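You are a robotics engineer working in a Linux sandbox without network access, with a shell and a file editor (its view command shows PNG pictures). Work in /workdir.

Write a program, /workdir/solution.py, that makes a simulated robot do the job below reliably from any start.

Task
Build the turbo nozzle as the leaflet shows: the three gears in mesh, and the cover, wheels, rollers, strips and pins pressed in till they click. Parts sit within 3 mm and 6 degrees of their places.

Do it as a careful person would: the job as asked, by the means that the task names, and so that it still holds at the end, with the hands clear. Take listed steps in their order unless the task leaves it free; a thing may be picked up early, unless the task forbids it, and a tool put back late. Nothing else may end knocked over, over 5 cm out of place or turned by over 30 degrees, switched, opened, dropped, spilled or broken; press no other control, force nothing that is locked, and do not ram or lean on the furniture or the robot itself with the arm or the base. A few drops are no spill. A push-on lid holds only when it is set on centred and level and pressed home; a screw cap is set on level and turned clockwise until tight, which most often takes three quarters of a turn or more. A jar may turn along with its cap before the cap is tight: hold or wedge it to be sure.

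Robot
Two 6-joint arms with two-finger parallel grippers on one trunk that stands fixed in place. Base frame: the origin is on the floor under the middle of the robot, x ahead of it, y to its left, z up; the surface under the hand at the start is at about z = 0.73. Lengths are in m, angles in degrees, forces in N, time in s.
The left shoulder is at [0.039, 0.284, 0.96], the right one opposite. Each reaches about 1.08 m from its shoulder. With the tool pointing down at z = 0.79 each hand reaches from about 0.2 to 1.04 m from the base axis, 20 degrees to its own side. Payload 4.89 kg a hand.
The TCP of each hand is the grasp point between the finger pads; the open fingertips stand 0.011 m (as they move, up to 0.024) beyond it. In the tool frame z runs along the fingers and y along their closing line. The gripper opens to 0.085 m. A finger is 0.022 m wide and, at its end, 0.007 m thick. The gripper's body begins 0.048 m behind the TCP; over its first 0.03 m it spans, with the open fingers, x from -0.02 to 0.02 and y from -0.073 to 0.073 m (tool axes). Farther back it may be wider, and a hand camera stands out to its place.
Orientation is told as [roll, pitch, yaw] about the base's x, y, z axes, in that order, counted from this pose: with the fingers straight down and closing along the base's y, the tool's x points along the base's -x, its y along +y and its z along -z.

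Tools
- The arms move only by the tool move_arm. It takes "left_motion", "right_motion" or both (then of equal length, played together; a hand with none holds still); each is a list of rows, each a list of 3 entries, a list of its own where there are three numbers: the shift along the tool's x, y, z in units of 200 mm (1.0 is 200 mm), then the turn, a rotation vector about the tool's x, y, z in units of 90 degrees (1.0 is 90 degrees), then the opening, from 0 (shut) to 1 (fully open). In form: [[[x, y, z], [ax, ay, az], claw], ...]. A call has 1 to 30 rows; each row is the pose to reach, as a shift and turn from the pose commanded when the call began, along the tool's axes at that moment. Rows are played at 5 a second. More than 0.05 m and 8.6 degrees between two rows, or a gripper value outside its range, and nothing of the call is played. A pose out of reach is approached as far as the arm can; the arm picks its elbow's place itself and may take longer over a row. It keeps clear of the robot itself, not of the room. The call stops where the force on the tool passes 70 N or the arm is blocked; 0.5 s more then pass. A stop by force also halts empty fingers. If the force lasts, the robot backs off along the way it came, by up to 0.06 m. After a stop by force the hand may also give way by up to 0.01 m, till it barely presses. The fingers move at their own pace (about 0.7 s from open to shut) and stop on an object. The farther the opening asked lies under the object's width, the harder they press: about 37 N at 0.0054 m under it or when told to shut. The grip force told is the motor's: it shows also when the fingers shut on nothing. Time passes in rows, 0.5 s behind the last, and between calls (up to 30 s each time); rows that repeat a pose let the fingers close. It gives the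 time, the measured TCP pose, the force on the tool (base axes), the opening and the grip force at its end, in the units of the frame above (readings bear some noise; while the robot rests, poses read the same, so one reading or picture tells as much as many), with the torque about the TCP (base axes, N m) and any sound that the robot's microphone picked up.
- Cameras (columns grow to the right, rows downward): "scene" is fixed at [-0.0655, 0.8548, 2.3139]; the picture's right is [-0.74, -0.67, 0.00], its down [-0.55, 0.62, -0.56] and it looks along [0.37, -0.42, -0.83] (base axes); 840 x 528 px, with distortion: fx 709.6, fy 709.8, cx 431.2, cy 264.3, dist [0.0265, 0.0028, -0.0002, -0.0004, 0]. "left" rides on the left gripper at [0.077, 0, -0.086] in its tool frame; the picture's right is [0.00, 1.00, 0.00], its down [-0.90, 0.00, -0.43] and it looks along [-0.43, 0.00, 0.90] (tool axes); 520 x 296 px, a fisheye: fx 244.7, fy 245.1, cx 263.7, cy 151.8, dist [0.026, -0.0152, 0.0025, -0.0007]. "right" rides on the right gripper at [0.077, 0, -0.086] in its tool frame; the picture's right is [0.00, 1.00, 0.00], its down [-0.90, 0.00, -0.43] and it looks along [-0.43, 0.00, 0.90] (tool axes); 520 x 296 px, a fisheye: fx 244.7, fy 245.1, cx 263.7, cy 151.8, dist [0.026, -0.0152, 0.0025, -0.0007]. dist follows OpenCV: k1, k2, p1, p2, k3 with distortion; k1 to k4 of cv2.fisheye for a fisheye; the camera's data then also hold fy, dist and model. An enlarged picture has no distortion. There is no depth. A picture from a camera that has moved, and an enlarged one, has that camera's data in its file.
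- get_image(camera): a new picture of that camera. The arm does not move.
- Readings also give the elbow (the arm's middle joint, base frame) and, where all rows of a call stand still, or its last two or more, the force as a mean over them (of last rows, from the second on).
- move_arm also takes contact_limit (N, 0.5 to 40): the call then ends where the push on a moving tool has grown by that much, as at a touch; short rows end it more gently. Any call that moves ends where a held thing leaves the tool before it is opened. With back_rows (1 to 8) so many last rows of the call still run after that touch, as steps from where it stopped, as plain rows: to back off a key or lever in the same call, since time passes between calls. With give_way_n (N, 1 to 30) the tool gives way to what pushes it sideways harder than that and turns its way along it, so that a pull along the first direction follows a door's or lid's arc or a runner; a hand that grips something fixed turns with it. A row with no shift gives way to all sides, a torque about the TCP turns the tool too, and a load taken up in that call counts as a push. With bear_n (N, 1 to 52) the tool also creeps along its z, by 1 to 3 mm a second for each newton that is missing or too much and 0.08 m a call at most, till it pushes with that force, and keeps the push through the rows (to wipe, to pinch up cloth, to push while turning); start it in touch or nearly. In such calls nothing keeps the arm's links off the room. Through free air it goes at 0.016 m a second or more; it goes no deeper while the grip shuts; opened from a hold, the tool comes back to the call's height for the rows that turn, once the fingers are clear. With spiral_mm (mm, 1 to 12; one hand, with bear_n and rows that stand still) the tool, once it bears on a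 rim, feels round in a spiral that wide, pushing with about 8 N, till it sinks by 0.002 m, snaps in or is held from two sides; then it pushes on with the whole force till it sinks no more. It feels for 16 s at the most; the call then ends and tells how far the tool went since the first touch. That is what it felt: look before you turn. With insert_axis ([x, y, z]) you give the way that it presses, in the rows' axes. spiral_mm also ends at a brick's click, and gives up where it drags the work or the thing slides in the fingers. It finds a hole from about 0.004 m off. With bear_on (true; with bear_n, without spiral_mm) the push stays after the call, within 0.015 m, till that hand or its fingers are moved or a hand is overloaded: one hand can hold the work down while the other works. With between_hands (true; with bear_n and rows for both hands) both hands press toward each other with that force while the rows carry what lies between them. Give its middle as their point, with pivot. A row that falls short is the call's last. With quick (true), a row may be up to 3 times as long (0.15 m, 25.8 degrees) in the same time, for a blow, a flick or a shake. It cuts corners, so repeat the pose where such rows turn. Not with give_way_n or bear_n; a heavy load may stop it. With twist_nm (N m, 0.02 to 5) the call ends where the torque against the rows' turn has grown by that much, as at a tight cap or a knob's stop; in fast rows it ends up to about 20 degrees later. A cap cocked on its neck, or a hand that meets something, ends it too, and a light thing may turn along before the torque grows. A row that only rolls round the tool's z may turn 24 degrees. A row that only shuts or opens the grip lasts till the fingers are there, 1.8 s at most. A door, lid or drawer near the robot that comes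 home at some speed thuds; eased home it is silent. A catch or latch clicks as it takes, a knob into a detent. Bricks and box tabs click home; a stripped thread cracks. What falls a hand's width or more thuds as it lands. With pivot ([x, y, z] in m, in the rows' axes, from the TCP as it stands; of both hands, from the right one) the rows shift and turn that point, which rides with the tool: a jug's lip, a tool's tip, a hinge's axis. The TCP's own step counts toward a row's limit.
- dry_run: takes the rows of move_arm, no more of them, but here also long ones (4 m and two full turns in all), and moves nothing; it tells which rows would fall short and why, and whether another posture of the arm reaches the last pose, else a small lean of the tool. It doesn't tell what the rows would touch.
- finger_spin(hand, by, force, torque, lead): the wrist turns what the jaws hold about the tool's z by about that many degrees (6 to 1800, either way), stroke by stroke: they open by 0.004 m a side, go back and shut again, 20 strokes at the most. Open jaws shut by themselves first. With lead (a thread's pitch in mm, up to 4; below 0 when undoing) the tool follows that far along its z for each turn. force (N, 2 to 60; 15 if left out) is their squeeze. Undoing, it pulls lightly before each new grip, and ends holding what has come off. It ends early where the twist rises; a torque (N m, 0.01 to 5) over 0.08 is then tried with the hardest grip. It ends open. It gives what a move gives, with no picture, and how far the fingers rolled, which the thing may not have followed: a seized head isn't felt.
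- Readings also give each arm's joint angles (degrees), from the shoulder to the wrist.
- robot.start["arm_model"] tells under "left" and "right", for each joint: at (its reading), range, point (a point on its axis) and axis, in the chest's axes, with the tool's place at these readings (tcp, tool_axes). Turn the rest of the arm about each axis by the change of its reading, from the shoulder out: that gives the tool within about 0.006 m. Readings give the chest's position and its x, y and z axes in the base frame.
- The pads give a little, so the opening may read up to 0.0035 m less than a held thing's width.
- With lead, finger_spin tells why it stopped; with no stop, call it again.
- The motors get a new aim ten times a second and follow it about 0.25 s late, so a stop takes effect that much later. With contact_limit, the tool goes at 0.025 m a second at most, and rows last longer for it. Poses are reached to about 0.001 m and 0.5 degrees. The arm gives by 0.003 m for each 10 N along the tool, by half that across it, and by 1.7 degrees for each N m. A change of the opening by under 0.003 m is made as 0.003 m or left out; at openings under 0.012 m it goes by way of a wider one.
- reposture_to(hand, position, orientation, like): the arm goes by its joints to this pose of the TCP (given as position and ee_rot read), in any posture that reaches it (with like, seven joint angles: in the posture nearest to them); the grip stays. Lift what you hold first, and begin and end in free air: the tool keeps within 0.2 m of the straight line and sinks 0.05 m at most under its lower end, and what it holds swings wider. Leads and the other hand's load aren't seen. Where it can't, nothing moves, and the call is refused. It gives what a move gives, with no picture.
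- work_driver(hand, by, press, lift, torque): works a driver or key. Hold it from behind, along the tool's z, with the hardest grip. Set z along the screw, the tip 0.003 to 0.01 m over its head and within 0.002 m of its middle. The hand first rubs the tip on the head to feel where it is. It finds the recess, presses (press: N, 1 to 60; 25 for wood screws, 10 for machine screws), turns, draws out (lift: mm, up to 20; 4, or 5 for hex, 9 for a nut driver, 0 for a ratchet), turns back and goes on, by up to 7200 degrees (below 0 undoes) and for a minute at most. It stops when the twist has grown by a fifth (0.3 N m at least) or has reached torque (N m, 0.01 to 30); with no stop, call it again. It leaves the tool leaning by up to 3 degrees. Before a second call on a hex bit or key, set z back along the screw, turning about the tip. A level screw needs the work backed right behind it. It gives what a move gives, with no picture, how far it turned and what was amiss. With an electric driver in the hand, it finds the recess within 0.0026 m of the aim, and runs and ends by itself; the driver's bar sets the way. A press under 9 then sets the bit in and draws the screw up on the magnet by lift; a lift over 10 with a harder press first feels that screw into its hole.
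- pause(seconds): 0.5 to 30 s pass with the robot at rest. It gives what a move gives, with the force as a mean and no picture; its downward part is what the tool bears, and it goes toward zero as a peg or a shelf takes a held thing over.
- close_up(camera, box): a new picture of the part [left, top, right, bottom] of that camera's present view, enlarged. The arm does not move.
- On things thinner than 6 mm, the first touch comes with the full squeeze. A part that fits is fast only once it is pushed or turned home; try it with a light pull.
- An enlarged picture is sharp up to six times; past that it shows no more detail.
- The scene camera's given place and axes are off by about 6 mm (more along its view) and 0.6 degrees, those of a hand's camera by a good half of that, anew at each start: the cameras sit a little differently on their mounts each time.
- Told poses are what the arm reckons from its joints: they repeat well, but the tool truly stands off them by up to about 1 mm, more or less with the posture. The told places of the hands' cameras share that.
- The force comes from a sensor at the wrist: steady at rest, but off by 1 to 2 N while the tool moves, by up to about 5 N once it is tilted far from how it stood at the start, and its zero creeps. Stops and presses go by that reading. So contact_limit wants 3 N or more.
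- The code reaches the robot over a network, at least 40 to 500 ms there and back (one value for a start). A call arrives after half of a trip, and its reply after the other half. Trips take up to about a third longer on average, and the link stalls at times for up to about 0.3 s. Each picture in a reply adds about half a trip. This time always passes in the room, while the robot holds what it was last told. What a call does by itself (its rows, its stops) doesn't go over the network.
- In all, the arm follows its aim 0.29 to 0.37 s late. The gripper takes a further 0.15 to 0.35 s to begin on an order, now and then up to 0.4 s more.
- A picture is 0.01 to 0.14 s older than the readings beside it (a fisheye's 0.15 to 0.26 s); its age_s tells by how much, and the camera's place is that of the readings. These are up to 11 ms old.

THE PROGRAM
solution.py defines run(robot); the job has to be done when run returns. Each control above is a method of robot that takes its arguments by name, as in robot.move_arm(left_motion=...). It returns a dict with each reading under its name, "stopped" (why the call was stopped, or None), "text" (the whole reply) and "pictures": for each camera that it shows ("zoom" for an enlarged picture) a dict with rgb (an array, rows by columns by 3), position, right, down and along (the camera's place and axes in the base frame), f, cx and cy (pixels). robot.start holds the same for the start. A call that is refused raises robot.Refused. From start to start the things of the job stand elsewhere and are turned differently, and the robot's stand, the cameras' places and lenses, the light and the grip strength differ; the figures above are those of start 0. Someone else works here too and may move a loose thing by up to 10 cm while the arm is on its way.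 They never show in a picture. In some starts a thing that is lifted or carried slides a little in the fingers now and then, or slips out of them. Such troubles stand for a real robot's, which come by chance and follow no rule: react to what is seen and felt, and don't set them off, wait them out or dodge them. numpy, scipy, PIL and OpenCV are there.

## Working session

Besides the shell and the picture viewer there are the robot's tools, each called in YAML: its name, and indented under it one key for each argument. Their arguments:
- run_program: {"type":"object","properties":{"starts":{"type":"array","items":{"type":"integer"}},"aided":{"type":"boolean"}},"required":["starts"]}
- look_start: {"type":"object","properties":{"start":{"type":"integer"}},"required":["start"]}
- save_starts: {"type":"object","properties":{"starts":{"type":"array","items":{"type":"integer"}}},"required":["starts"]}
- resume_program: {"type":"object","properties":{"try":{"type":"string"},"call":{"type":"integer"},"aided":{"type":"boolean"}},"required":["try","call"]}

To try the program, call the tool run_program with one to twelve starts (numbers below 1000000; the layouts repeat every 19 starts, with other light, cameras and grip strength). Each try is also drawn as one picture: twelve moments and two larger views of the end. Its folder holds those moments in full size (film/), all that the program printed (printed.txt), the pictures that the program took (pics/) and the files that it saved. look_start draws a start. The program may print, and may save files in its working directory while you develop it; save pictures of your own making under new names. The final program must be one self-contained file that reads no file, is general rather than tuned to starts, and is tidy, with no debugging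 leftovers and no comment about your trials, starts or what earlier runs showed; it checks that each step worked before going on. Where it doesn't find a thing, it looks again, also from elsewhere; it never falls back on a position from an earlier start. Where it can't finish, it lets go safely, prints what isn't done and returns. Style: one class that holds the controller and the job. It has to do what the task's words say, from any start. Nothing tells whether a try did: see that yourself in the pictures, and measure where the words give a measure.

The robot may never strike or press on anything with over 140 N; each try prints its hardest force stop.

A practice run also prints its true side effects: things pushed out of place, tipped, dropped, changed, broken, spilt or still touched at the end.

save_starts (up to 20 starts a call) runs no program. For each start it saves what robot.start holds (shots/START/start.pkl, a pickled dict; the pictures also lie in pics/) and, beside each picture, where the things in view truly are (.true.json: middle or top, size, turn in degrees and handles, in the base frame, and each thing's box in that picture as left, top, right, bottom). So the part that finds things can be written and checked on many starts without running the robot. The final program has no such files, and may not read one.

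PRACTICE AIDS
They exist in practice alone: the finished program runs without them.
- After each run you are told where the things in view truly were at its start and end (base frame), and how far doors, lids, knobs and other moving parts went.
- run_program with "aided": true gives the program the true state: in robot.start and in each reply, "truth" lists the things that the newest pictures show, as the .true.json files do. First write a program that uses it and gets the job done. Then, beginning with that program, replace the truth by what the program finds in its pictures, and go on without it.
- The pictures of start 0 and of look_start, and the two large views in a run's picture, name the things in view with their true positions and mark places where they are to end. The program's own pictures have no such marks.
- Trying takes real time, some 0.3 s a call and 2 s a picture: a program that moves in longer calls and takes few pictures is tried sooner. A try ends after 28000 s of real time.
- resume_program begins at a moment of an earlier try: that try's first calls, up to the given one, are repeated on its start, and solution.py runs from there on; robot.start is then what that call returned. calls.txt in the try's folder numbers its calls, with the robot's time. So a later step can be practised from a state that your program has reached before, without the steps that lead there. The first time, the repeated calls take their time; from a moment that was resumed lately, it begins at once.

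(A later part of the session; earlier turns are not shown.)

run_program:
  starts: [57,58,59,60,61,62,63,64,68,70,72,73]
  aided: true

```text
start 57: the program ran to its end; ended at 1004 s after 388 calls; force stops 0; side effects: none; picture: runs/021_start57/film.png
truly, at the start (base frame, m): white bearing block middle [0.587, 0.433, 0.759], turned -54.0 degrees; white bearing block middle [0.504, 0.358, 0.747], turned -161.0 degrees; brush roll middle [0.925, 0.405, 0.746], turned -78.0 degrees; idler gear middle [0.654, 0.344, 0.755], turned 116.0 degrees; yellow turbine middle [0.69, 0.247, 0.764], turned -90.0 degrees; nozzle sole middle [0.77, -0.195, 0.755], turned -90.0 degrees; large rear wheel middle [0.782, 0.006, 0.753], turned -157.0 degrees; small blue roller middle [0.64, -0.136, 0.751], turned 40.0 degrees; bristle strip middle [0.499, -0.011, 0.743], turned -125.0 degrees; red lock pin middle [0.491, -0.165, 0.746], turned 169.0 degrees; large rear wheel middle [0.661, -0.24, 0.753], turned -157.0 degrees; small blue roller middle [0.599, -0.217, 0.751], turned 95.0 degrees; bristle strip middle [0.582, -0.337, 0.748], turned 94.0 degrees; red lock pin middle [0.649, -0.344, 0.751], turned 58.0 degrees; clear turbine cover middle [0.511, 0.261, 0.755], turned 167.0 degrees; nozzle housing middle [0.639, 0.04, 0.763], turned -90.0 degrees
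truly, at the end (base frame, m): white bearing block middle [0.591, -0.057, 0.763], turned -90.0 degrees; white bearing block middle [0.591, 0.137, 0.763], turned -90.0 degrees; brush roll middle [0.591, 0.04, 0.768], turned -90.0 degrees; idler gear middle [0.622, 0.006, 0.768], turned 90.0 degrees; yellow turbine middle [0.643, 0.032, 0.768], turned -90.0 degrees; nozzle sole middle [0.77, -0.195, 0.755], turned -90.0 degrees; large rear wheel middle [0.782, 0.006, 0.753], turned -159.0 degrees; small blue roller middle [0.123, 0.151, 0.055], turned -147.0 degrees; bristle strip middle [0.498, -0.011, 0.743], turned -125.0 degrees; red lock pin middle [0.491, -0.165, 0.746], turned 169.0 degrees; large rear wheel middle [0.661, -0.24, 0.753], turned -159.0 degrees; small blue roller middle [0.552, 0.12, 0.779], turned 90.0 degrees; bristle strip middle [0.582, -0.337, 0.748], turned 94.0 degrees; red lock pin middle [0.649, -0.344, 0.751], turned 58.0 degrees; clear turbine cover middle [0.646, 0.04, 0.777], turned -90.0 degrees
Not built in: roller, bristle strip, bristle strip, wheel, wheel, sole, lock pin, lock pin.

start 58: the program ran to its end; ended at 1558 s after 587 calls; force stops 0; side effects: none; picture: runs/021_start58/film.png
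truly, at the start (base frame, m): white bearing block middle [0.523, 0.379, 0.759], turned 116.0 degrees; white bearing block middle [0.556, 0.316, 0.759], turned -7.0 degrees; brush roll middle [0.77, 0.26, 0.761], turned -90.0 degrees; idler gear middle [0.719, 0.335, 0.755], turned -19.0 degrees; yellow turbine middle [0.69, 0.198, 0.764], turned -90.0 degrees; nozzle sole middle [0.77, -0.245, 0.755], turned -90.0 degrees; large rear wheel middle [0.778, -0.019, 0.753], turned -83.0 degrees; small blue roller middle [0.661, -0.208, 0.751], turned 60.0 degrees; bristle strip middle [0.528, -0.246, 0.748], turned -166.0 degrees; red lock pin middle [0.704, -0.405, 0.751], turned 29.0 degrees; large rear wheel middle [0.708, -0.309, 0.753], turned -83.0 degrees; small blue roller middle [0.601, -0.179, 0.751], turned 107.0 degrees; bristle strip middle [0.597, -0.434, 0.742], turned -41.0 degrees; red lock pin middle [0.632, -0.328, 0.751], turned -137.0 degrees; clear turbine cover middle [0.502, 0.22, 0.754], turned 29.0 degrees; nozzle housing middle [0.639, -0.01, 0.763], turned -90.0 degrees
truly, at the end (base frame, m): white bearing block middle [0.592, 0.085, 0.763], turned 90.0 degrees; white bearing block middle [0.592, -0.109, 0.763], turned -90.0 degrees; brush roll middle [0.591, -0.012, 0.768], turned -90.0 degrees; idler gear middle [0.622, -0.045, 0.768], turned -90.0 degrees; yellow turbine middle [0.644, -0.019, 0.768], turned -90.0 degrees; nozzle sole middle [0.77, -0.245, 0.755], turned -90.0 degrees; large rear wheel middle [0.778, -0.019, 0.753], turned -157.0 degrees; small blue roller middle [0.553, -0.092, 0.779], turned 90.0 degrees; bristle strip middle [0.609, 0.037, 0.78], turned 91.0 degrees; red lock pin middle [0.704, -0.405, 0.751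], turned 29.0 degrees; large rear wheel middle [0.708, -0.309, 0.753], turned -157.0 degrees; small blue roller middle [0.553, 0.068, 0.779], turned 90.0 degrees; bristle strip middle [0.473, -0.183, 0.736], turned 125.0 degrees; red lock pin middle [0.632, -0.329, 0.751], turned -138.0 degrees; clear turbine cover middle [0.648, -0.013, 0.78], turned -89.0 degrees
Not built in: bristle strip, bristle strip, wheel, wheel, sole, lock pin, lock pin.

start 59: the program ran to its end; ended at 1454 s after 594 calls; force stops 0; side effects: none; picture: runs/021_start59/film.png
truly, at the start (base frame, m): white bearing block middle [0.578, 0.285, 0.759], turned -73.0 degrees; white bearing block middle [0.592, 0.358, 0.747], turned -37.0 degrees; brush roll middle [0.72, 0.21, 0.761], turned -90.0 degrees; idler gear middle [0.633, 0.305, 0.755], turned -25.0 degrees; yellow turbine middle [0.598, 0.13, 0.762], turned 163.0 degrees; nozzle sole middle [0.72, -0.295, 0.755], turned -90.0 degrees; large rear wheel middle [0.609, -0.266, 0.753], turned 179.0 degrees; small blue roller middle [0.733, -0.099, 0.751], turned 97.0 degrees; bristle strip middle [0.46, -0.231, 0.747], turned 148.0 degrees; red lock pin middle [0.703, -0.464, 0.751], turned 16.0 degrees; large rear wheel middle [0.534, -0.301, 0.753], turned 179.0 degrees; small blue roller middle [0.442, -0.303, 0.739], turned 76.0 degrees; bristle strip middle [0.427, -0.46, 0.736], turned -103.0 degrees; red lock pin middle [0.808, -0.384, 0.739], turned -90.0 degrees; clear turbine cover middle [0.502, 0.151, 0.758], turned -113.0 degrees; nozzle housing middle [0.589, -0.06, 0.763], turned -90.0 degrees
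truly, at the end (base frame, m): white bearing block middle [0.543, -0.159, 0.763], turned -90.0 degrees; white bearing block middle [0.543, 0.035, 0.763], turned -90.0 degrees; brush roll middle [0.543, -0.062, 0.768], turned -90.0 degrees; idler gear middle [0.574, -0.096, 0.768], turned -90.0 degrees; yellow turbine middle [0.596, -0.07, 0.768], turned -90.0 degrees; nozzle sole middle [0.721, -0.295, 0.755], turned -90.0 degrees; large rear wheel middle [0.61, -0.266, 0.753], turned -161.0 degrees; small blue roller middle [0.505, 0.018, 0.779], turned 90.0 degrees; bristle strip middle [0.607, 0.007, 0.774], turned -178.0 degrees; red lock pin middle [0.704, -0.465, 0.751], turned 9.0 degrees; large rear wheel middle [0.535, -0.301, 0.753], turned -161.0 degrees; small blue roller middle [0.505, -0.142, 0.779], turned -90.0 degrees; bristle strip middle [0.402, -0.049, 0.747], turned 88.0 degrees; red lock pin middle [0.808, -0.384, 0.739], turned -90.0 degrees; clear turbine cover middle [0.599, -0.062, 0.777], turned -90.0 degrees
Not built in: bristle strip, bristle strip, wheel, wheel, sole, lock pin, lock pin.

start 60: the program ran to its end; ended at 1193 s after 492 calls; force stops 0; side effects: none; picture: runs/021_start60/film.png
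truly, at the start (base frame, m): white bearing block middle [0.451, 0.127, 0.747], turned 92.0 degrees; white bearing block middle [0.441, 0.196, 0.736], turned 7.0 degrees; brush roll middle [0.72, 0.21, 0.761], turned -90.0 degrees; idler gear middle [0.616, 0.28, 0.755], turned -84.0 degrees; yellow turbine middle [0.64, 0.148, 0.764], turned -90.0 degrees; nozzle sole middle [0.711, -0.37, 0.755], turned -85.0 degrees; large rear wheel middle [0.749, -0.123, 0.753], turned -142.0 degrees; small blue roller middle [0.594, -0.232, 0.751], turned -90.0 degrees; bristle strip middle [0.471, -0.278, 0.748], turned -124.0 degrees; red lock pin middle [0.532, -0.264, 0.751], turned -129.0 degrees; large rear wheel middle [0.595, -0.375, 0.753], turned -142.0 degrees; small blue roller middle [0.608, -0.29, 0.751], turned 106.0 degrees; bristle strip middle [0.479, -0.456, 0.748], turned -12.0 degrees; red lock pin middle [0.599, -0.481, 0.739], turned -71.0 degrees; clear turbine cover middle [0.482, 0.268, 0.758], turned -118.0 degrees; nozzle housing middle [0.589, -0.06, 0.763], turned -90.0 degrees
truly, at the end (base frame, m): white bearing block middle [0.541, -0.157, 0.763], turned 90.0 degrees; white bearing block middle [0.541, 0.037, 0.763], turned 89.0 degrees; brush roll middle [0.541, -0.06, 0.768], turned -90.0 degrees; idler gear middle [0.572, -0.094, 0.768], turned -90.0 degrees; yellow turbine middle [0.593, -0.068, 0.768], turned -90.0 degrees; nozzle sole middle [0.711, -0.37, 0.755], turned -85.0 degrees; large rear wheel middle [0.608, 0.003, 0.765], turned -107.0 degrees; small blue roller middle [0.503, 0.02, 0.779], turned 90.0 degrees; bristle strip middle [0.577, -0.152, 0.771], turned -90.0 degrees; red lock pin middle [0.532, -0.264, 0.751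], turned -129.0 degrees; large rear wheel middle [0.402, -0.28, 0.749], turned -90.0 degrees; small blue roller middle [0.502, -0.14, 0.779], turned -90.0 degrees; bristle strip middle [0.578, 0.032, 0.771], turned 90.0 degrees; red lock pin middle [0.599, -0.481, 0.739], turned -71.0 degrees; clear turbine cover middle [0.597, -0.06, 0.777], turned -90.0 degrees
Not built in: wheel, wheel, sole, lock pin, lock pin.

start 61: the program ran to its end; ended at 382 s after 142 calls; force stops 0; side effects: none; picture: runs/021_start61/film.png
truly, at the start (base frame, m): white bearing block middle [0.562, 0.176, 0.759], turned -151.0 degrees; white bearing block middle [0.583, 0.407, 0.747], turned -25.0 degrees; brush roll middle [0.766, 0.28, 0.757], turned -179.0 degrees; idler gear middle [0.407, 0.028, 0.739], turned 17.0 degrees; yellow turbine middle [0.64, 0.198, 0.764], turned -90.0 degrees; nozzle sole middle [0.72, -0.245, 0.755], turned -90.0 degrees; large rear wheel middle [0.614, -0.188, 0.753], turned -5.0 degrees; small blue roller middle [0.729, 0.089, 0.751], turned -10.0 degrees; bristle strip middle [0.521, -0.219, 0.748], turned -78.0 degrees; red lock pin middle [0.61, -0.274, 0.751], turned 144.0 degrees; large rear wheel middle [0.59, -0.399, 0.753], turned -5.0 degrees; small blue roller middle [0.663, -0.301, 0.751], turned -175.0 degrees; bristle strip middle [0.396, -0.348, 0.736], turned -7.0 degrees; red lock pin middle [0.46, -0.217, 0.743], turned -162.0 degrees; clear turbine cover middle [0.547, 0.262, 0.758], turned 47.0 degrees; nozzle housing middle [0.589, -0.01, 0.763], turned -90.0 degrees
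truly, at the end (base frame, m): white bearing block middle [0.562, 0.176, 0.759], turned -151.0 degrees; white bearing block middle [0.541, 0.087, 0.763], turned -89.0 degrees; brush roll middle [0.766, 0.28, 0.757], turned -179.0 degrees; idler gear middle [0.407, 0.028, 0.739], turned 17.0 degrees; yellow turbine middle [0.64, 0.198, 0.764], turned -90.0 degrees; nozzle sole middle [0.72, -0.245, 0.755], turned -90.0 degrees; large rear wheel middle [0.614, -0.188, 0.753], turned -4.0 degrees; small blue roller middle [0.729, 0.089, 0.751], turned -10.0 degrees; bristle strip middle [0.521, -0.219, 0.748], turned -78.0 degrees; red lock pin middle [0.61, -0.274, 0.751], turned 144.0 degrees; large rear wheel middle [0.59, -0.399, 0.753], turned -4.0 degrees; small blue roller middle [0.663, -0.301, 0.751], turned -175.0 degrees; bristle strip middle [0.396, -0.348, 0.736], turned -7.0 degrees; red lock pin middle [0.46, -0.217, 0.743], turned -160.0 degrees; clear turbine cover middle [0.547, 0.262, 0.758], turned 47.0 degrees
Not built in: bearing block, idler gear, turbine, brush roll, cover, roller, roller, bristle strip, bristle strip, wheel, wheel, sole, lock pin, lock pin.

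start 62: the program ran to its end; ended at 1263 s after 540 calls; force stops 0; side effects: none; picture: runs/021_start62/film.png
truly, at the start (base frame, m): white bearing block middle [0.577, 0.411, 0.759], turned -2.0 degrees; white bearing block middle [0.616, 0.401, 0.759], turned 140.0 degrees; brush roll middle [0.82, 0.31, 0.761], turned -90.0 degrees; idler gear middle [0.555, 0.106, 0.743], turned -151.0 degrees; yellow turbine middle [0.74, 0.248, 0.764], turned -90.0 degrees; nozzle sole middle [0.82, -0.195, 0.755], turned -90.0 degrees; large rear wheel middle [0.74, -0.16, 0.763], turned -90.0 degrees; small blue roller middle [0.685, -0.16, 0.751], turned 14.0 degrees; bristle strip middle [0.603, -0.175, 0.759], turned -90.0 degrees; red lock pin middle [0.714, -0.207, 0.751], turned -18.0 degrees; large rear wheel middle [0.703, -0.307, 0.753], turned -160.0 degrees; small blue roller middle [0.67, -0.23, 0.754], turned -90.0 degrees; bristle strip middle [0.566, -0.303, 0.748], turned -57.0 degrees; red lock pin middle [0.541, -0.152, 0.746], turned -176.0 degrees; clear turbine cover middle [0.533, 0.263, 0.754], turned -57.0 degrees; nozzle housing middle [0.689, 0.04, 0.763], turned -90.0 degrees
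truly, at the end (base frame, m): white bearing block middle [0.64, 0.138, 0.763], turned -90.0 degrees; white bearing block middle [0.64, -0.056, 0.763], turned 90.0 degrees; brush roll middle [0.64, 0.042, 0.768], turned -90.0 degrees; idler gear middle [0.671, 0.007, 0.768], turned -90.0 degrees; yellow turbine middle [0.692, 0.034, 0.768], turned -90.0 degrees; nozzle sole middle [0.82, -0.195, 0.755], turned -90.0 degrees; large rear wheel middle [0.74, -0.16, 0.763], turned -90.0 degrees; small blue roller middle [0.685, -0.16, 0.751], turned 14.0 degrees; bristle strip middle [0.603, -0.175, 0.759], turned -90.0 degrees; red lock pin middle [0.714, -0.207, 0.751], turned -18.0 degrees; large rear wheel middle [0.703, -0.307, 0.753], turned -168.0 degrees; small blue roller middle [0.452, 0.099, 0.739], turned 90.0 degrees; bristle strip middle [0.566, -0.303, 0.748], turned -57.0 degrees; red lock pin middle [0.541, -0.152, 0.746], turned -176.0 degrees; clear turbine cover middle [0.696, 0.041, 0.777], turned -90.0 degrees
Not built in: roller, roller, bristle strip, bristle strip, wheel, wheel, sole, lock pin, lock pin.

start 63: the program ran to its end; ended at 1618 s after 660 calls; force stops 0; side effects: tn roller on the floor; picture: runs/021_start63/film.png
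truly, at the start (base frame, m): white bearing block middle [0.588, 0.306, 0.759], turned 100.0 degrees; white bearing block middle [0.687, 0.239, 0.759], turned -45.0 degrees; brush roll middle [0.82, 0.21, 0.761], turned -90.0 degrees; idler gear middle [0.787, 0.452, 0.743], turned 1.0 degrees; yellow turbine middle [0.71, 0.135, 0.762], turned 84.0 degrees; nozzle sole middle [0.82, -0.295, 0.755], turned -90.0 degrees; large rear wheel middle [0.829, -0.122, 0.753], turned -90.0 degrees; small blue roller middle [0.67, -0.26, 0.754], turned -90.0 degrees; bristle strip middle [0.706, -0.332, 0.748], turned 103.0 degrees; red lock pin middle [0.77, -0.394, 0.751], turned 77.0 degrees; large rear wheel middle [0.717, -0.48, 0.741], turned -34.0 degrees; small blue roller middle [0.767, -0.442, 0.751], turned -90.0 degrees; bristle strip middle [0.628, -0.457, 0.748], turned 116.0 degrees; red lock pin middle [0.641, -0.321, 0.751], turned 132.0 degrees; clear turbine cover middle [0.58, 0.157, 0.756], turned 24.0 degrees; nozzle housing middle [0.689, -0.06, 0.763], turned -90.0 degrees
truly, at the end (base frame, m): white bearing block middle [0.641, -0.157, 0.763], turned 90.0 degrees; white bearing block middle [0.641, 0.037, 0.763], turned -90.0 degrees; brush roll middle [0.64, -0.06, 0.768], turned -90.0 degrees; idler gear middle [0.672, -0.094, 0.768], turned -90.0 degrees; yellow turbine middle [0.693, -0.068, 0.768], turned -89.0 degrees; nozzle sole middle [0.82, -0.295, 0.755], turned -90.0 degrees; large rear wheel middle [0.829, -0.122, 0.753], turned -157.0 degrees; small blue roller middle [0.161, -0.051, 0.015], turned -142.0 degrees; bristle strip middle [0.706, -0.332, 0.748], turned 103.0 degrees; red lock pin middle [0.77, -0.392, 0.751],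 turned 83.0 degrees; large rear wheel middle [0.717, -0.48, 0.741], turned -34.0 degrees; small blue roller middle [0.631, 0.169, 0.751], turned 90.0 degrees; bristle strip middle [0.628, -0.457, 0.748], turned 116.0 degrees; red lock pin middle [0.64, -0.32, 0.751], turned 138.0 degrees; clear turbine cover middle [0.696, -0.06, 0.777], turned -90.0 degrees
Not built in: roller, roller, bristle strip, bristle strip, wheel, wheel, sole, lock pin, lock pin.

start 64: the program ran to its end; ended at 1439 s after 608 calls; force stops 0; side effects: none; picture: runs/021_start64/film.png
truly, at the start (base frame, m): white bearing block middle [0.602, 0.236, 0.759], turned -12.0 degrees; white bearing block middle [0.474, 0.346, 0.743], turned 87.0 degrees; brush roll middle [0.825, 0.34, 0.756], turned -20.0 degrees; idler gear middle [0.68, 0.407, 0.755], turned 141.0 degrees; yellow turbine middle [0.69, 0.248, 0.764], turned -90.0 degrees; nozzle sole middle [0.77, -0.195, 0.755], turned -90.0 degrees; large rear wheel middle [0.69, -0.16, 0.763], turned -90.0 degrees; small blue roller middle [0.769, -0.005, 0.751], turned -63.0 degrees; bristle strip middle [0.619, -0.264, 0.748], turned -10.0 degrees; red lock pin middle [0.704, -0.334, 0.751], turned 13.0 degrees; large rear wheel middle [0.499, -0.119, 0.742], turned -180.0 degrees; small blue roller middle [0.477, -0.018, 0.739], turned 178.0 degrees; bristle strip middle [0.599, -0.365, 0.746], turned -164.0 degrees; red lock pin middle [0.645, -0.22, 0.751], turned 40.0 degrees; clear turbine cover middle [0.502, 0.425, 0.754], turned -151.0 degrees; nozzle housing middle [0.639, 0.04, 0.763], turned -90.0 degrees
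truly, at the end (base frame, m): white bearing block middle [0.592, -0.056, 0.763], turned -90.0 degrees; brush roll middle [0.591, 0.041, 0.768], turned -90.0 degrees; idler gear middle [0.623, 0.007, 0.768], turned 90.0 degrees; yellow turbine middle [0.644, 0.033, 0.768], turned -90.0 degrees; nozzle sole middle [0.592, 0.041, 0.773], turned -90.0 degrees; large rear wheel middle [0.662, -0.047, 0.77], turned -90.0 degrees; small blue roller middle [0.553, -0.039, 0.779], turned -90.0 degrees; bristle strip middle [0.628, 0.133, 0.771], turned -90.0 degrees; red lock pin middle [0.592, 0.163, 0.767], turned 107.0 degrees; large rear wheel middle [0.662, 0.129, 0.77], turned -90.0 degrees; small blue roller middle [0.553, 0.121, 0.779], turned -90.0 degrees; bristle strip middle [0.628, -0.051, 0.771], turned 90.0 degrees; red lock pin middle [0.575, -0.049, 0.802], turned 19.0 degrees; clear turbine cover middle [0.647, 0.041, 0.777], turned -90.0 degrees
Not built in: lock pin.

start 68: the program ran to its end; ended at 1437 s after 600 calls; force stops 0; side effects: none; picture: runs/021_start68/film.png
truly, at the start (base frame, m): white bearing block middle [0.645, 0.523, 0.736], turned 145.0 degrees; white bearing block middle [0.683, 0.521, 0.736], turned -56.0 degrees; brush roll middle [0.76, 0.463, 0.758], turned -86.0 degrees; idler gear middle [0.88, 0.346, 0.743], turned -65.0 degrees; yellow turbine middle [0.802, 0.299, 0.762], turned 49.0 degrees; nozzle sole middle [0.82, -0.145, 0.755], turned -90.0 degrees; large rear wheel middle [0.74, -0.11, 0.763], turned -90.0 degrees; small blue roller middle [0.853, 0.066, 0.751], turned -122.0 degrees; bristle strip middle [0.554, -0.149, 0.742], turned -90.0 degrees; red lock pin middle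 [0.693, -0.325, 0.739], turned 63.0 degrees; large rear wheel middle [0.645, -0.148, 0.753], turned 175.0 degrees; small blue roller middle [0.745, -0.283, 0.751], turned 154.0 degrees; bristle strip middle [0.578, -0.33, 0.736], turned 2.0 degrees; red lock pin middle [0.542, -0.038, 0.739], turned -170.0 degrees; clear turbine cover middle [0.559, 0.389, 0.753], turned 118.0 degrees; nozzle housing middle [0.689, 0.09, 0.763], turned -90.0 degrees
truly, at the end (base frame, m): white bearing block middle [0.642, -0.007, 0.763], turned 90.0 degrees; white bearing block middle [0.642, 0.187, 0.763], turned -90.0 degrees; brush roll middle [0.642, 0.09, 0.768], turned -90.0 degrees; idler gear middle [0.673, 0.056, 0.768], turned -89.0 degrees; yellow turbine middle [0.694, 0.083, 0.768], turned -90.0 degrees; nozzle sole middle [0.82, -0.145, 0.755], turned -90.0 degrees; large rear wheel middle [0.712, 0.178, 0.77], turned -90.0 degrees; small blue roller middle [0.603, 0.17, 0.779], turned -90.0 degrees; bristle strip middle [0.678, -0.002, 0.771], turned -90.0 degrees; red lock pin middle [0.693, -0.325, 0.739], turned 63.0 degrees; large rear wheel middle [0.711, 0.153, 0.765], turned 78.0 degrees; small blue roller middle [0.603, 0.01, 0.779], turned -90.0 degrees; bristle strip middle [0.678, 0.182, 0.771], turned 90.0 degrees; red lock pin middle [0.542, -0.038, 0.739], turned -170.0 degrees; clear turbine cover middle [0.697, 0.09, 0.777], turned -90.0 degrees
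Not built in: wheel, sole, lock pin, lock pin.

start 70: the program ran to its end; ended at 851 s after 367 calls; force stops 0; side effects: none; picture: runs/021_start70/film.png
truly, at the start (base frame, m): white bearing block middle [0.516, 0.399, 0.759], turned 82.0 degrees; white bearing block middle [0.536, 0.466, 0.759], turned 60.0 degrees; brush roll middle [0.77, 0.36, 0.761], turned -90.0 degrees; idler gear middle [0.721, 0.362, 0.755], turned 32.0 degrees; yellow turbine middle [0.69, 0.297, 0.764], turned -90.0 degrees; nozzle sole middle [0.77, -0.145, 0.755], turned -90.0 degrees; large rear wheel middle [0.69, -0.11, 0.763], turned -90.0 degrees; small blue roller middle [0.791, 0.053, 0.751], turned 151.0 degrees; bristle strip middle [0.741, -0.311, 0.748], turned -10.0 degrees; red lock pin middle [0.658, -0.188, 0.751], turned 134.0 degrees; large rear wheel middle [0.654, -0.299, 0.753], turned -16.0 degrees; small blue roller middle [0.62, -0.18, 0.754], turned -90.0 degrees; bristle strip middle [0.481, -0.206, 0.741], turned -49.0 degrees; red lock pin middle [0.598, -0.085, 0.751], turned 98.0 degrees; clear turbine cover middle [0.612, 0.472, 0.757], turned 91.0 degrees; nozzle housing middle [0.639, 0.09, 0.763], turned -90.0 degrees
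truly, at the end (base frame, m): white bearing block middle [0.592, 0.188, 0.763], turned 90.0 degrees; white bearing block middle [0.592, -0.006, 0.763], turned 90.0 degrees; brush roll middle [0.592, 0.09, 0.768], turned -90.0 degrees; idler gear middle [0.622, 0.056, 0.768], turned 90.0 degrees; yellow turbine middle [0.643, 0.082, 0.768], turned -90.0 degrees; nozzle sole middle [0.77, -0.145, 0.755], turned -90.0 degrees; large rear wheel middle [0.69, -0.11, 0.763], turned -90.0 degrees; small blue roller middle [0.553, 0.17, 0.779], turned -90.0 degrees; bristle strip middle [0.612, 0.005, 0.776], turned -91.0 degrees; red lock pin middle [0.658, -0.188, 0.751], turned 134.0 degrees; large rear wheel middle [0.654, -0.299, 0.753], turned -160.0 degrees; small blue roller middle [0.553, 0.01, 0.779], turned -90.0 degrees; bristle strip middle [0.628, 0.182, 0.771], turned -90.0 degrees; red lock pin middle [0.598, -0.085, 0.751], turned 98.0 degrees; clear turbine cover middle [0.647, 0.09, 0.777], turned -90.0 degrees
Not built in: bristle strip, wheel, wheel, sole, lock pin, lock pin.

start 72: the program ran to its end; ended at 1150 s after 458 calls; force stops 0; side effects: tn roller on the floor; picture: runs/021_start72/film.png
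truly, at the start (base frame, m): white bearing block middle [0.584, 0.373, 0.736], turned 174.0 degrees; white bearing block middle [0.481, 0.136, 0.736], turned -77.0 degrees; brush roll middle [0.8, 0.273, 0.758], turned 68.0 degrees; idler gear middle [0.698, 0.277, 0.755], turned 127.0 degrees; yellow turbine middle [0.69, 0.148, 0.764], turned -90.0 degrees; nozzle sole middle [0.77, -0.295, 0.755], turned -90.0 degrees; large rear wheel middle [0.69, -0.26, 0.763], turned -90.0 degrees; small blue roller middle [0.633, -0.289, 0.751], turned -102.0 degrees; bristle strip middle [0.498, -0.22, 0.747], turned 90.0 degrees; red lock pin middle [0.729, -0.544, 0.739], turned -116.0 degrees; large rear wheel middle [0.661, -0.387, 0.753], turned -10.0 degrees; small blue roller middle [0.625, -0.452, 0.751], turned 153.0 degrees; bristle strip middle [0.511, -0.438, 0.747], turned 134.0 degrees; red lock pin middle [0.668, -0.453, 0.751], turned 166.0 degrees; clear turbine cover middle [0.535, 0.235, 0.758], turned -82.0 degrees; nozzle housing middle [0.639, -0.06, 0.763], turned -90.0 degrees
truly, at the end (base frame, m): white bearing block middle [0.591, -0.157, 0.763], turned -90.0 degrees; white bearing block middle [0.591, 0.037, 0.763], turned 90.0 degrees; brush roll middle [0.591, -0.06, 0.768], turned -90.0 degrees; idler gear middle [0.622, -0.094, 0.768], turned 90.0 degrees; yellow turbine middle [0.643, -0.068, 0.768], turned -90.0 degrees; nozzle sole middle [0.77, -0.295, 0.755], turned -90.0 degrees; large rear wheel middle [0.69, -0.26, 0.763], turned -90.0 degrees; small blue roller middle [-0.015, 0.301, 0.009], turned 109.0 degrees; bristle strip middle [0.498, -0.22, 0.747], turned 90.0 degrees; red lock pin middle [0.729, -0.544, 0.739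], turned -116.0 degrees; large rear wheel middle [0.661, -0.387, 0.753], turned -159.0 degrees; small blue roller middle [0.581, 0.17, 0.751], turned -90.0 degrees; bristle strip middle [0.511, -0.438, 0.747], turned 135.0 degrees; red lock pin middle [0.668, -0.453, 0.751], turned 166.0 degrees; clear turbine cover middle [0.646, -0.06, 0.777], turned -90.0 degrees
Not built in: roller, roller, bristle strip, bristle strip, wheel, wheel, sole, lock pin, lock pin.

start 73: the program ran to its end; ended at 826 s after 361 calls; force stops 0; side effects: none; picture: runs/021_start73/film.png
truly, at the start (base frame, m): white bearing block middle [0.503, 0.272, 0.759], turned -52.0 degrees; white bearing block middle [0.539, 0.357, 0.747], turned 3.0 degrees; brush roll middle [0.879, 0.203, 0.746], turned 23.0 degrees; idler gear middle [0.642, 0.337, 0.755], turned 7.0 degrees; yellow turbine middle [0.639, 0.148, 0.764], turned -90.0 degrees; nozzle sole middle [0.72, -0.295, 0.755], turned -90.0 degrees; large rear wheel middle [0.64, -0.26, 0.763], turned -90.0 degrees; small blue roller middle [0.57, -0.26, 0.754], turned -90.0 degrees; bristle strip middle [0.452, -0.243, 0.745], turned 132.0 degrees; red lock pin middle [0.571, -0.395, 0.759], turned -109.0 degrees; large rear wheel middle [0.624, -0.366, 0.753], turned -160.0 degrees; small blue roller middle [0.527, -0.312, 0.751], turned 52.0 degrees; bristle strip middle [0.455, -0.401, 0.745], turned -7.0 degrees; red lock pin middle [0.673, -0.48, 0.739], turned -136.0 degrees; clear turbine cover middle [0.504, 0.145, 0.758], turned -121.0 degrees; nozzle housing middle [0.589, -0.06, 0.763], turned -90.0 degrees
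truly, at the end (base frame, m): white bearing block middle [0.542, -0.157, 0.763], turned -90.0 degrees; white bearing block middle [0.541, 0.037, 0.763], turned -90.0 degrees; brush roll middle [0.541, -0.06, 0.768], turned -90.0 degrees; idler gear middle [0.572, -0.094, 0.768], turned 90.0 degrees; yellow turbine middle [0.594, -0.068, 0.768], turned -90.0 degrees; nozzle sole middle [0.72, -0.295, 0.755], turned -90.0 degrees; large rear wheel middle [0.64, -0.26, 0.763], turned -90.0 degrees; small blue roller middle [0.502, 0.02, 0.779], turned -90.0 degrees; bristle strip middle [0.559, 0.0, 0.779], turned -93.0 degrees; red lock pin middle [0.571, -0.395, 0.759], turned -109.0 degrees; large rear wheel middle [0.624, -0.366, 0.753], turned -160.0 degrees; small blue roller middle [0.503, -0.14, 0.779], turned 90.0 degrees; bristle strip middle [0.345, -0.382, 0.747], turned -89.0 degrees; red lock pin middle [0.673, -0.48, 0.739], turned -136.0 degrees; clear turbine cover middle [0.596, -0.06, 0.777], turned -90.0 degrees
Not built in: bristle strip, bristle strip, wheel, wheel, sole, lock pin, lock pin.
```

```bash
cd /workdir; python3 dev/st.py 021; for r in runs/021_start*; do echo "== ${r: -2} $(grep 'first drop' $r/log.txt | cut -c7-22)"; grep -E "DROPPED|truth|=== step" $r/log.txt | awk '/=== step/{s=$4} /DROPPED/{print "  step",s,$3,$4,$5,$6,$7,$8} /truth/{$1="";$2="";print "      ",$0}' | cut -c1-90; done | head -120
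```

```text
57 5:FL.F 6:FL.vF
58 6:FL.F 7:FL.F
59 
60 2:FCAF 8:vF~l 9:vF~
61 
62 2:FL…F~CAFCA~F~ 3:FL.F 4:FL.F 5:FL.F
63 0:FL.NvvF 1:FL.F 2:FL.?…?...??…F 3:FL.F 4:FL.F 5:FL.F
64 7:Fm?.F 13:vFL.F
68 1:Fhl 5:Fm?.F 8:vvF~ 9:vvF~ 10:vFL.F
70 8:vvF
72 2:...F 3:F~L.F 4:FL.F 5:FL.F
73 5:Fm?.F
== 57 first drop at 5 
  step 5 cover [41.37 21.52 82.25]  
         clear turbine cover [57.15 22.93 38.51] -92.00 8
  step 6 roller [-34.93 69.7 74.99]  
         small blue roller [-466.71 111.39 -687.95] -147.00 56
         small blue roller [ 8.89 -257.13 8.05] 95.00 11
== 58 first drop at 6 
  step 6 roller [-33.67 51.09 75.56]  
         small blue roller [ 68.88 -198.89 7.95] 60.00 11
         small blue roller [-176.68 33.58 -4.05] 153.00 65
  step 7 roller [ -16.08 -112.1 75.22] 
         small blue roller [ -38.97 -121.69 15.95] -121.00 99
         small blue roller [-39.59 79.31 35.95] 90.00 69
  step 8 bristle strip [26.62 68.1 83.27] 
         bristle strip [17.37 56.2 35.95] 87.00 22
         bristle strip [ 4.44 -425.77 -1.05] -40.00 101
== 59 first drop at 8 
  step 8 bristle strip [25.03 69.96 83.74] 
         bristle strip [33.86 83.95 47.39] 115.00 40
         bristle strip [-115.02 -399.78 -6.61] -103.00 90
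== 60 first drop at 10
  step 10 wheel [76.67 72.16 85.45]  
         large rear wheel [67.37 62.61 22.28] -107.00 132
         large rear wheel [ 53.57 -315.36 10.28] -162.00 90
== 61 first drop at 4 
== 62 first drop at 2 
  step 2 idler gear [ 10. -15.82 78.18]
         idler gear [ 7.27 -16.54 15.83] -96.00 63
  step 3 turbine [56.48 9.66 85.93]  
         yellow turbine [25.29 -1.57 22.83] -119.00 86
         clear turbine cover [-107.4 222.62 10.83] -58.00 9
  step 4 brush roll [12.52 19.52 82.04] 
         brush roll [ 9.31 15.45 28.83] -103.00 44
         small blue roller [ 44.01 -200.6 7.83] 14.00 11
         small blue roller [ 28.92 -270.57 10.83] -90.00 0
  step 5 cover [30.62 31.48 83.15]  
         clear turbine cover [29.34 32.43 58.83] -88.00 5
  step 6 roller [-33.79 52.83 75.03]  
         small blue roller [ 43.69 -200.75 7.82] 14.00 11
         small blue roller [-84.81 114.86 -4.18] 90.00 164
== 63 first drop at 0 
  step 0 bearing block [ 10.09 135.06 83.36]
         white bearing block [-51.64 366.59 15.08] 101.00 0
         white bearing block [ 21.8 218.31 4.08] -130.00 90
  step 1 bearing block [ -3.02 -56.05 83.27]
         white bearing block [ -4.24 -55.59 19.08] 92.00 0
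         white bearing block [ 0.34 97.39 19.08] -90.00 0
  step 2 idler gear [ 34.63 -13.86 78.43]
         idler gear [-335.22 -49.34 -0.92] -89.00 20
  step 3 turbine [55.07 25.63 86.45]  
         yellow turbine [36.34 99.25 35.08] 83.00 165
         clear turbine cover [ 20.22 330.32 14.08] -90.00 0
  step 4 brush roll [18.67 26.98 81.65] 
         brush roll [10.07 26.35 29.08] -104.00 48
         small blue roller [ 28.21 -199.72 10.08] -90.00 0
         small blue roller [ 122.52 -382.08 7.08] -90.00 11
  step 5 cover [52.71 20.87 82.37]  
         clear turbine cover [47.05 22.21 40.08] -89.00 8
  step 6 roller [-28.88 40.24 75.05]  
         small blue roller [-479.9 9.77 -726.65] -136.00 99
         small blue roller [ 123.88 -381.57 8.35] -90.00 11
== 64 first drop at 13
  step 13 lock pin [-11.36 86.2 80.97] 
         red lock pin [ 112.28 -374.29 8.12] 13.00 90
         red lock pin [-115.79 122.13 -3.88] 94.00 90
  step 14 lock pin [-16.22 -88.96 82.07] 
         red lock pin [ 1.2 122.88 24.3 ] 107.00 0
         red lock pin [-16.57 -89.05 59.3 ] 19.00 0
== 68 first drop at 10
  step 10 wheel [60.24 72.01 85.07]  
         large rear wheel [ 97.77 -200.97 20.23] -90.00 0
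         large rear wheel [69.58 61.12 22.23] 78.00 28
== 70 first drop at 9 
  step 9 bristle strip [ 25.26 -93.33 83.25]
         bristle strip [ 19.47 -84.85 34.02] -91.00 19
         bristle strip [35.43 92.16 29.02] -90.00 0
== 72 first drop at 3 
  step 3 turbine [59.92 24.45 86.33]  
         yellow turbine [ 7. 2.85 22.95] 115.00 13
         clear turbine cover [-55.78 295.9 14.95] -82.00 0
  step 4 brush roll [11.14 15. 81.86] 
         brush roll [ 0.01 13.86 34.95] -97.00 17
         small blue roller [ 41.83 -228.17 7.95] -102.00 34
         small blue roller [ 33.71 -391.17 7.95] 153.00 11
  step 5 cover [40.9 37.11 82.37]  
         clear turbine cover [42.04 48.83 47.95] -93.00 16
  step 6 roller [-30.39 47.08 74.51]  
         small blue roller [-605.51 361.6 -733.86] 109.00 128
         small blue roller [ 33.56 -392.19 8.14] 153.00 11
== 73 first drop at 8 
  step 8 bristle strip [16.53 61.1 83.29] 
         bristle strip [17.82 60.18 36.87] -93.00 21
         bristle strip [-195.19 -322.38 4.87] -89.00 0
```

```bash
cd /workdir; ls dev | head -80; wc -l dev/[a-h]_*.py; tail -60 runs/021_start61/log.txt | cut -c1-260
```

```text
a_geo.py
b_models.py
b_parts.py
base.py
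bias.py
build.py
c_vis.py
cal.pkl
cal.py
claim
collect.py
collect2.py
d_kin.py
devctl.py
devtools.py
e_find.py
ed.py
ends.pkl
f_plan.py
fixL.pkl
g_ctl.py
h.pkl
h_dbg.py
hmodel.py
id_a.pkl
id_b.pkl
lg.py
lib.py
lib2.py
mont.py
pfit.py
pmodel.py
sheet.py
st.py
sv_0.pkl
sv_1.pkl
t1.py
t10.py
t11.py
t12.py
t13.py
t14.py
t15.py
t16.py
t17.py
t18.py
t19.py
t2.py
t20.py
t21.py
t22.py
t23.py
t24.py
t25.py
t26.py
t27.py
t28.py
t29.py
t3.py
t30.py
t31.py
t4.py
t5.py
t6.py
t7.py
t8.py
t9.py
tri.py
truth.json
x1.py
x2.py
x3.py
x4.py
   196 dev/a_geo.py
   110 dev/b_models.py
    86 dev/b_parts.py
   203 dev/c_vis.py
    56 dev/d_kin.py
   315 dev/e_find.py
   253 dev/f_plan.py
   654 dev/g_ctl.py
    66 dev/h_dbg.py
  1939 total
   25 housing right [542.63  -9.63 742.36  -0.03  -0.32   0.02] 0.69
   29 scan [ 200 -130] [('lock pin', [73.0, -259.0, 8.0], 1.12), ('roller', [120.0, -291.0, 12.0], 0.89), ('wheel', [74.0, -179.0, 11.0], 1.09), ('wheel', [157.0, -293.0, 18.0], 0.75), ('bearing block', [200.0, -183.0, 16.0], 0.79), ('bearing block', [158.0, -
   43 scan [ 200 -400] [('lock pin', [73.0, -259.0, 8.0], 1.1), ('roller', [123.0, -292.0, 8.0], 1.01), ('wheel', [50.0, -390.0, 10.0], 1.2), ('wheel', [50.0, -390.0, 10.0], 1.2), ('wheel', [157.0, -293.0, 18.0], 0.74), ('bearing block', [202.0, -327.0, 12.0],
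   53 scan [ -70 -400] [('lock pin', [-87.0, -208.0, -2.0], 0.93), ('lock pin', [73.0, -259.0, 8.0], 1.1), ('bristle strip', [-143.0, -332.0, -8.0], 1.2), ('bristle strip', [-13.0, -216.0, 15.0], 1.0), ('wheel', [50.0, -390.0, 10.0], 1.17)] pic 9
   63 scan [ -70 -130] [('lock pin', [74.0, -259.0, 8.0], 1.15), ('lock pin', [-86.0, -207.0, -2.0], 1.04), ('bristle strip', [-13.0, -208.0, 8.0], 1.14), ('wheel', [74.0, -178.0, 11.0], 1.14), ('bearing block', [-134.0, 34.0, 4.0], 0.81), ('idler gear', [-134
   83 pads left [ 3.07 -2.23 -2.69 -0.03  0.24 -0.03] 0.89
   94 housing left [541.22  -9.3  742.57   0.1   -0.11   0.18] 0.71
   98 scan [200 130] [('brush roll', [217.0, 291.0, 11.0], 0.74), ('turbine', [100.0, 215.0, 19.0], 1.04), ('roller', [188.0, 98.0, 12.0], 0.97), ('wheel', [102.0, 30.0, 18.0], 0.75), ('bearing block', [62.0, 187.0, 12.0], 0.69), ('idler gear', [129.0, 307.0, 
  110 scan [200 400] [('brush roll', [228.0, 290.0, 15.0], 0.88), ('cover', [8.0, 273.0, 15.0], 0.74), ('bearing block', [43.0, 417.0, 4.0], 1.05)] pic 18
  116 scan [-70 400] [('cover', [8.0, 272.0, 16.0], 1.25), ('turbine', [101.0, 214.0, 19.0], 0.94), ('bearing block', [44.0, 417.0, 4.0], 0.93), ('idler gear', [47.0, 424.0, -1.0], 0.72)] pic 19
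  122 scan [-70 130] [('cover', [7.0, 273.0, 14.0], 1.2), ('turbine', [101.0, 216.0, 19.0], 0.82), ('bearing block', [-133.0, 41.0, 4.0], 0.83), ('bearing block', [61.0, 190.0, 12.0], 0.97), ('idler gear', [-133.0, 38.0, -3.0], 1.31)] pic 20
  122 === step 0 bearing block call 44 real 288 cpu 54
  134 inspect bearing block -> bearing block [ 43.28 416.61   4.03] [ 0. -0.  1.] 0.70 0.71 0.29 -0.00 pic 22
  134 plan left final c0.1 w13   0/ 0>  0/ 0 open 25 20 to [ 0. 97. 20.] tip [ 0.   0.  10.5] pic 22
  143 before grip [-0.36  0.62 -0.14 -0.08  0.18 -0.37] 0.89 168
  148 gripped 13 13.30 33.40 [0.16 0.02 0.14] [ 0.2  -0.13  0.25 -0.11 -0.02 -0.03]
  150 in hand [-0.08  0.01 -0.69  0.63  0.1  -0.51] 0.88 115 pic 24
  150 first drop at 4 /workdir/runs/021_start61
  158 in hand [-0.26  0.19  0.49  0.08  0.01  0.17] 0.89 116 pic 25
  158 housing here [ 0.08 -0.18  0.28  0.03 -0.    0.1 ] 0.73 595
  165       stopped: stopped in row {'contact_limit': 5} [ 0.18 -0.56  1.42  0.28 -0.08  0.18]
  165 touch [ 0.18 -0.56 -0.58  0.28 -0.08  0.18] F [ 0.1 -0.3  0.6] at  w 12.7
  168 housing here [-0.09 -0.28  0.26  0.05 -0.03  0.12] 0.75 601
  168 seated [-0.37 -0.09  0.07  0.09 -0.03  0.52] 0.88 144 off 0.50  pic 26
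  168 === step 1 bearing block call 62 real 379 cpu 58
  175 inspect bearing block -> idler gear [ 59.3  180.35   7.28] [-0.05  0.88  0.47] 0.42 0.15 0.53 -1.20 pic 28
  180 scan [ 60.51 189.71] [('bearing block', [-131.0, 40.0, 4.0], 0.79), ('bearing block', [86.0, 276.0, 12.0], 0.82), ('bearing block', [61.0, 189.0, 12.0], 0.87), ('bearing block', [209.0, 321.0, 12.0], 0.64)] pic 29
  196 inspect bearing block -> bearing block [ 202.2  -293.22   13.59] [-0.98 -0.19 -0.07] 0.65 0.51 0.39 -0.56 pic 31
  196    beside bearing block -> bearing block [ 202.32 -328.43   11.49] 1.02
  196 plan right final c7.1 w13  57/11>-38/ 0 open 25 20 to [  0. -97.  20.] tip [4.18 0.   8.64] pic 31
  206 before grip [-0.72 -0.53 -0.48 -0.31 -1.13  1.65] 0.66 194
  210       stopped: stopped in row {'contact_limit': 5} [-0.9   4.98  3.    0.04  0.11 -0.2 ]
  220 inspect bearing block -> bearing block [ 202.91 -328.34   11.79] [-0.97  0.25 -0.02] 0.97 0.74 0.48 -1.72 pic 34
  220 plan right final c8.8 w13 -41/14> 52/ 0 open 25 20 to [  0. -97.  20.] tip [5.89 0.   6.56] pic 34
  228 before grip [-1.61  1.48  0.32 -0.81  2.75 -0.12] 0.37 167
  237 inspect bearing block -> bearing block [ 202.94 -328.32   12.04] [-0.97  0.24 -0.02] 0.95 0.73 0.46 -1.48 pic 37
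  237 plan right final c8.7 w13 -41/14> 52/ 0 open 25 20 to [  0. -97.  20.] tip [5.89 0.   6.56] pic 37
  246 before grip [-1.69  1.42  0.12 -0.98  2.41 -0.12] 0.38 164
  255 inspect bearing block -> bearing block [ 202.99 -328.53   11.89] [-0.97  0.24 -0.02] 0.95 0.74 0.44 -1.63 pic 40
  255 plan right final c8.8 w13 -41/14> 52/ 0 open 25 20 to [  0. -97.  20.] tip [5.89 0.   6.56] pic 40
  264 before grip [-1.67  1.98  0.45 -1.29  2.07 -0.28] 0.37 164
  274 inspect bearing block -> bearing block [ 202.85 -328.39   11.37] [-0.97  0.24 -0.02] 0.84 0.69 0.40 -2.16 pic 43
  274 plan right final c8.7 w13 -41/14> 52/ 0 open 25 20 to [  0. -97.  20.] tip [5.89 0.   6.56] pic 43
  283 before grip [-0.88  1.17  0.65 -1.06  0.01  0.14] 0.35 162
  292 inspect bearing block -> bearing block [ 202.49 -328.17   11.52] [-0.98  0.18 -0.02] 0.89 0.64 0.50 -1.85 pic 46
  292 plan right final c8.4 w13 -40/11> 52/ 0 open 25 20 to [  0. -97.  20.] tip [5.89 0.   6.56] pic 46
  301 before grip [-1.67  1.33  0.53 -1.17  1.97 -0.24] 0.37 165
  310 inspect bearing block -> bearing block [ 202.21 -328.24   11.52] [-0.98  0.17 -0.02] 0.96 0.72 0.48 -1.72 pic 49
  310 plan right final c8.2 w13 -40/10> 52/ 0 open 25 20 to [  0. -97.  20.] tip [5.89 0.   6.56] pic 49
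  319 before grip [-1.68  0.93  0.92 -1.04  0.9  -0.01] 0.37 163
  328 inspect bearing block -> bearing block [ 202.3  -326.3    14.31] [-0.95  0.24 -0.19] 0.99 0.79 0.43 -1.85 pic 52
  328 plan right VIA c9.9 w13 -43/14> 60/ 0 open 25 20 to [ 150. -150.   16.] tip [ 1.41  0.   -0.92] pic 52
  338 before grip [-1.1   0.69  0.06 -0.64 -0.85  0.9 ] 0.31 155
  347 inspect bearing block -> bearing block [ 202.42 -326.26   14.53] [-0.95  0.24 -0.18] 0.98 0.75 0.45 -1.45 pic 55
  347 plan right VIA c9.7 w13 -42/14> 60/ 0 open 25 20 to [ 150. -150.   16.] tip [-1.41  0.   -0.92] pic 55
  356 before grip [-0.96 -0.93 -0.64  1.05 -1.52  1.42] 0.34 144
  366 inspect bearing block -> bearing block [ 202.35 -326.2    13.77] [-0.96  0.24 -0.17] 0.97 0.76 0.45 -2.13 pic 58
  366 plan right VIA c9.7 w13 -42/14> 60/ 0 open 25 20 to [ 150. -150.   16.] tip [ 1.41  0.   -0.92] pic 58
  375 before grip [-1.36 -0.56 -0.26 -0.66  0.88  0.93] 0.31 156
  375 === step 1 None call 141 real 716 cpu 85
```

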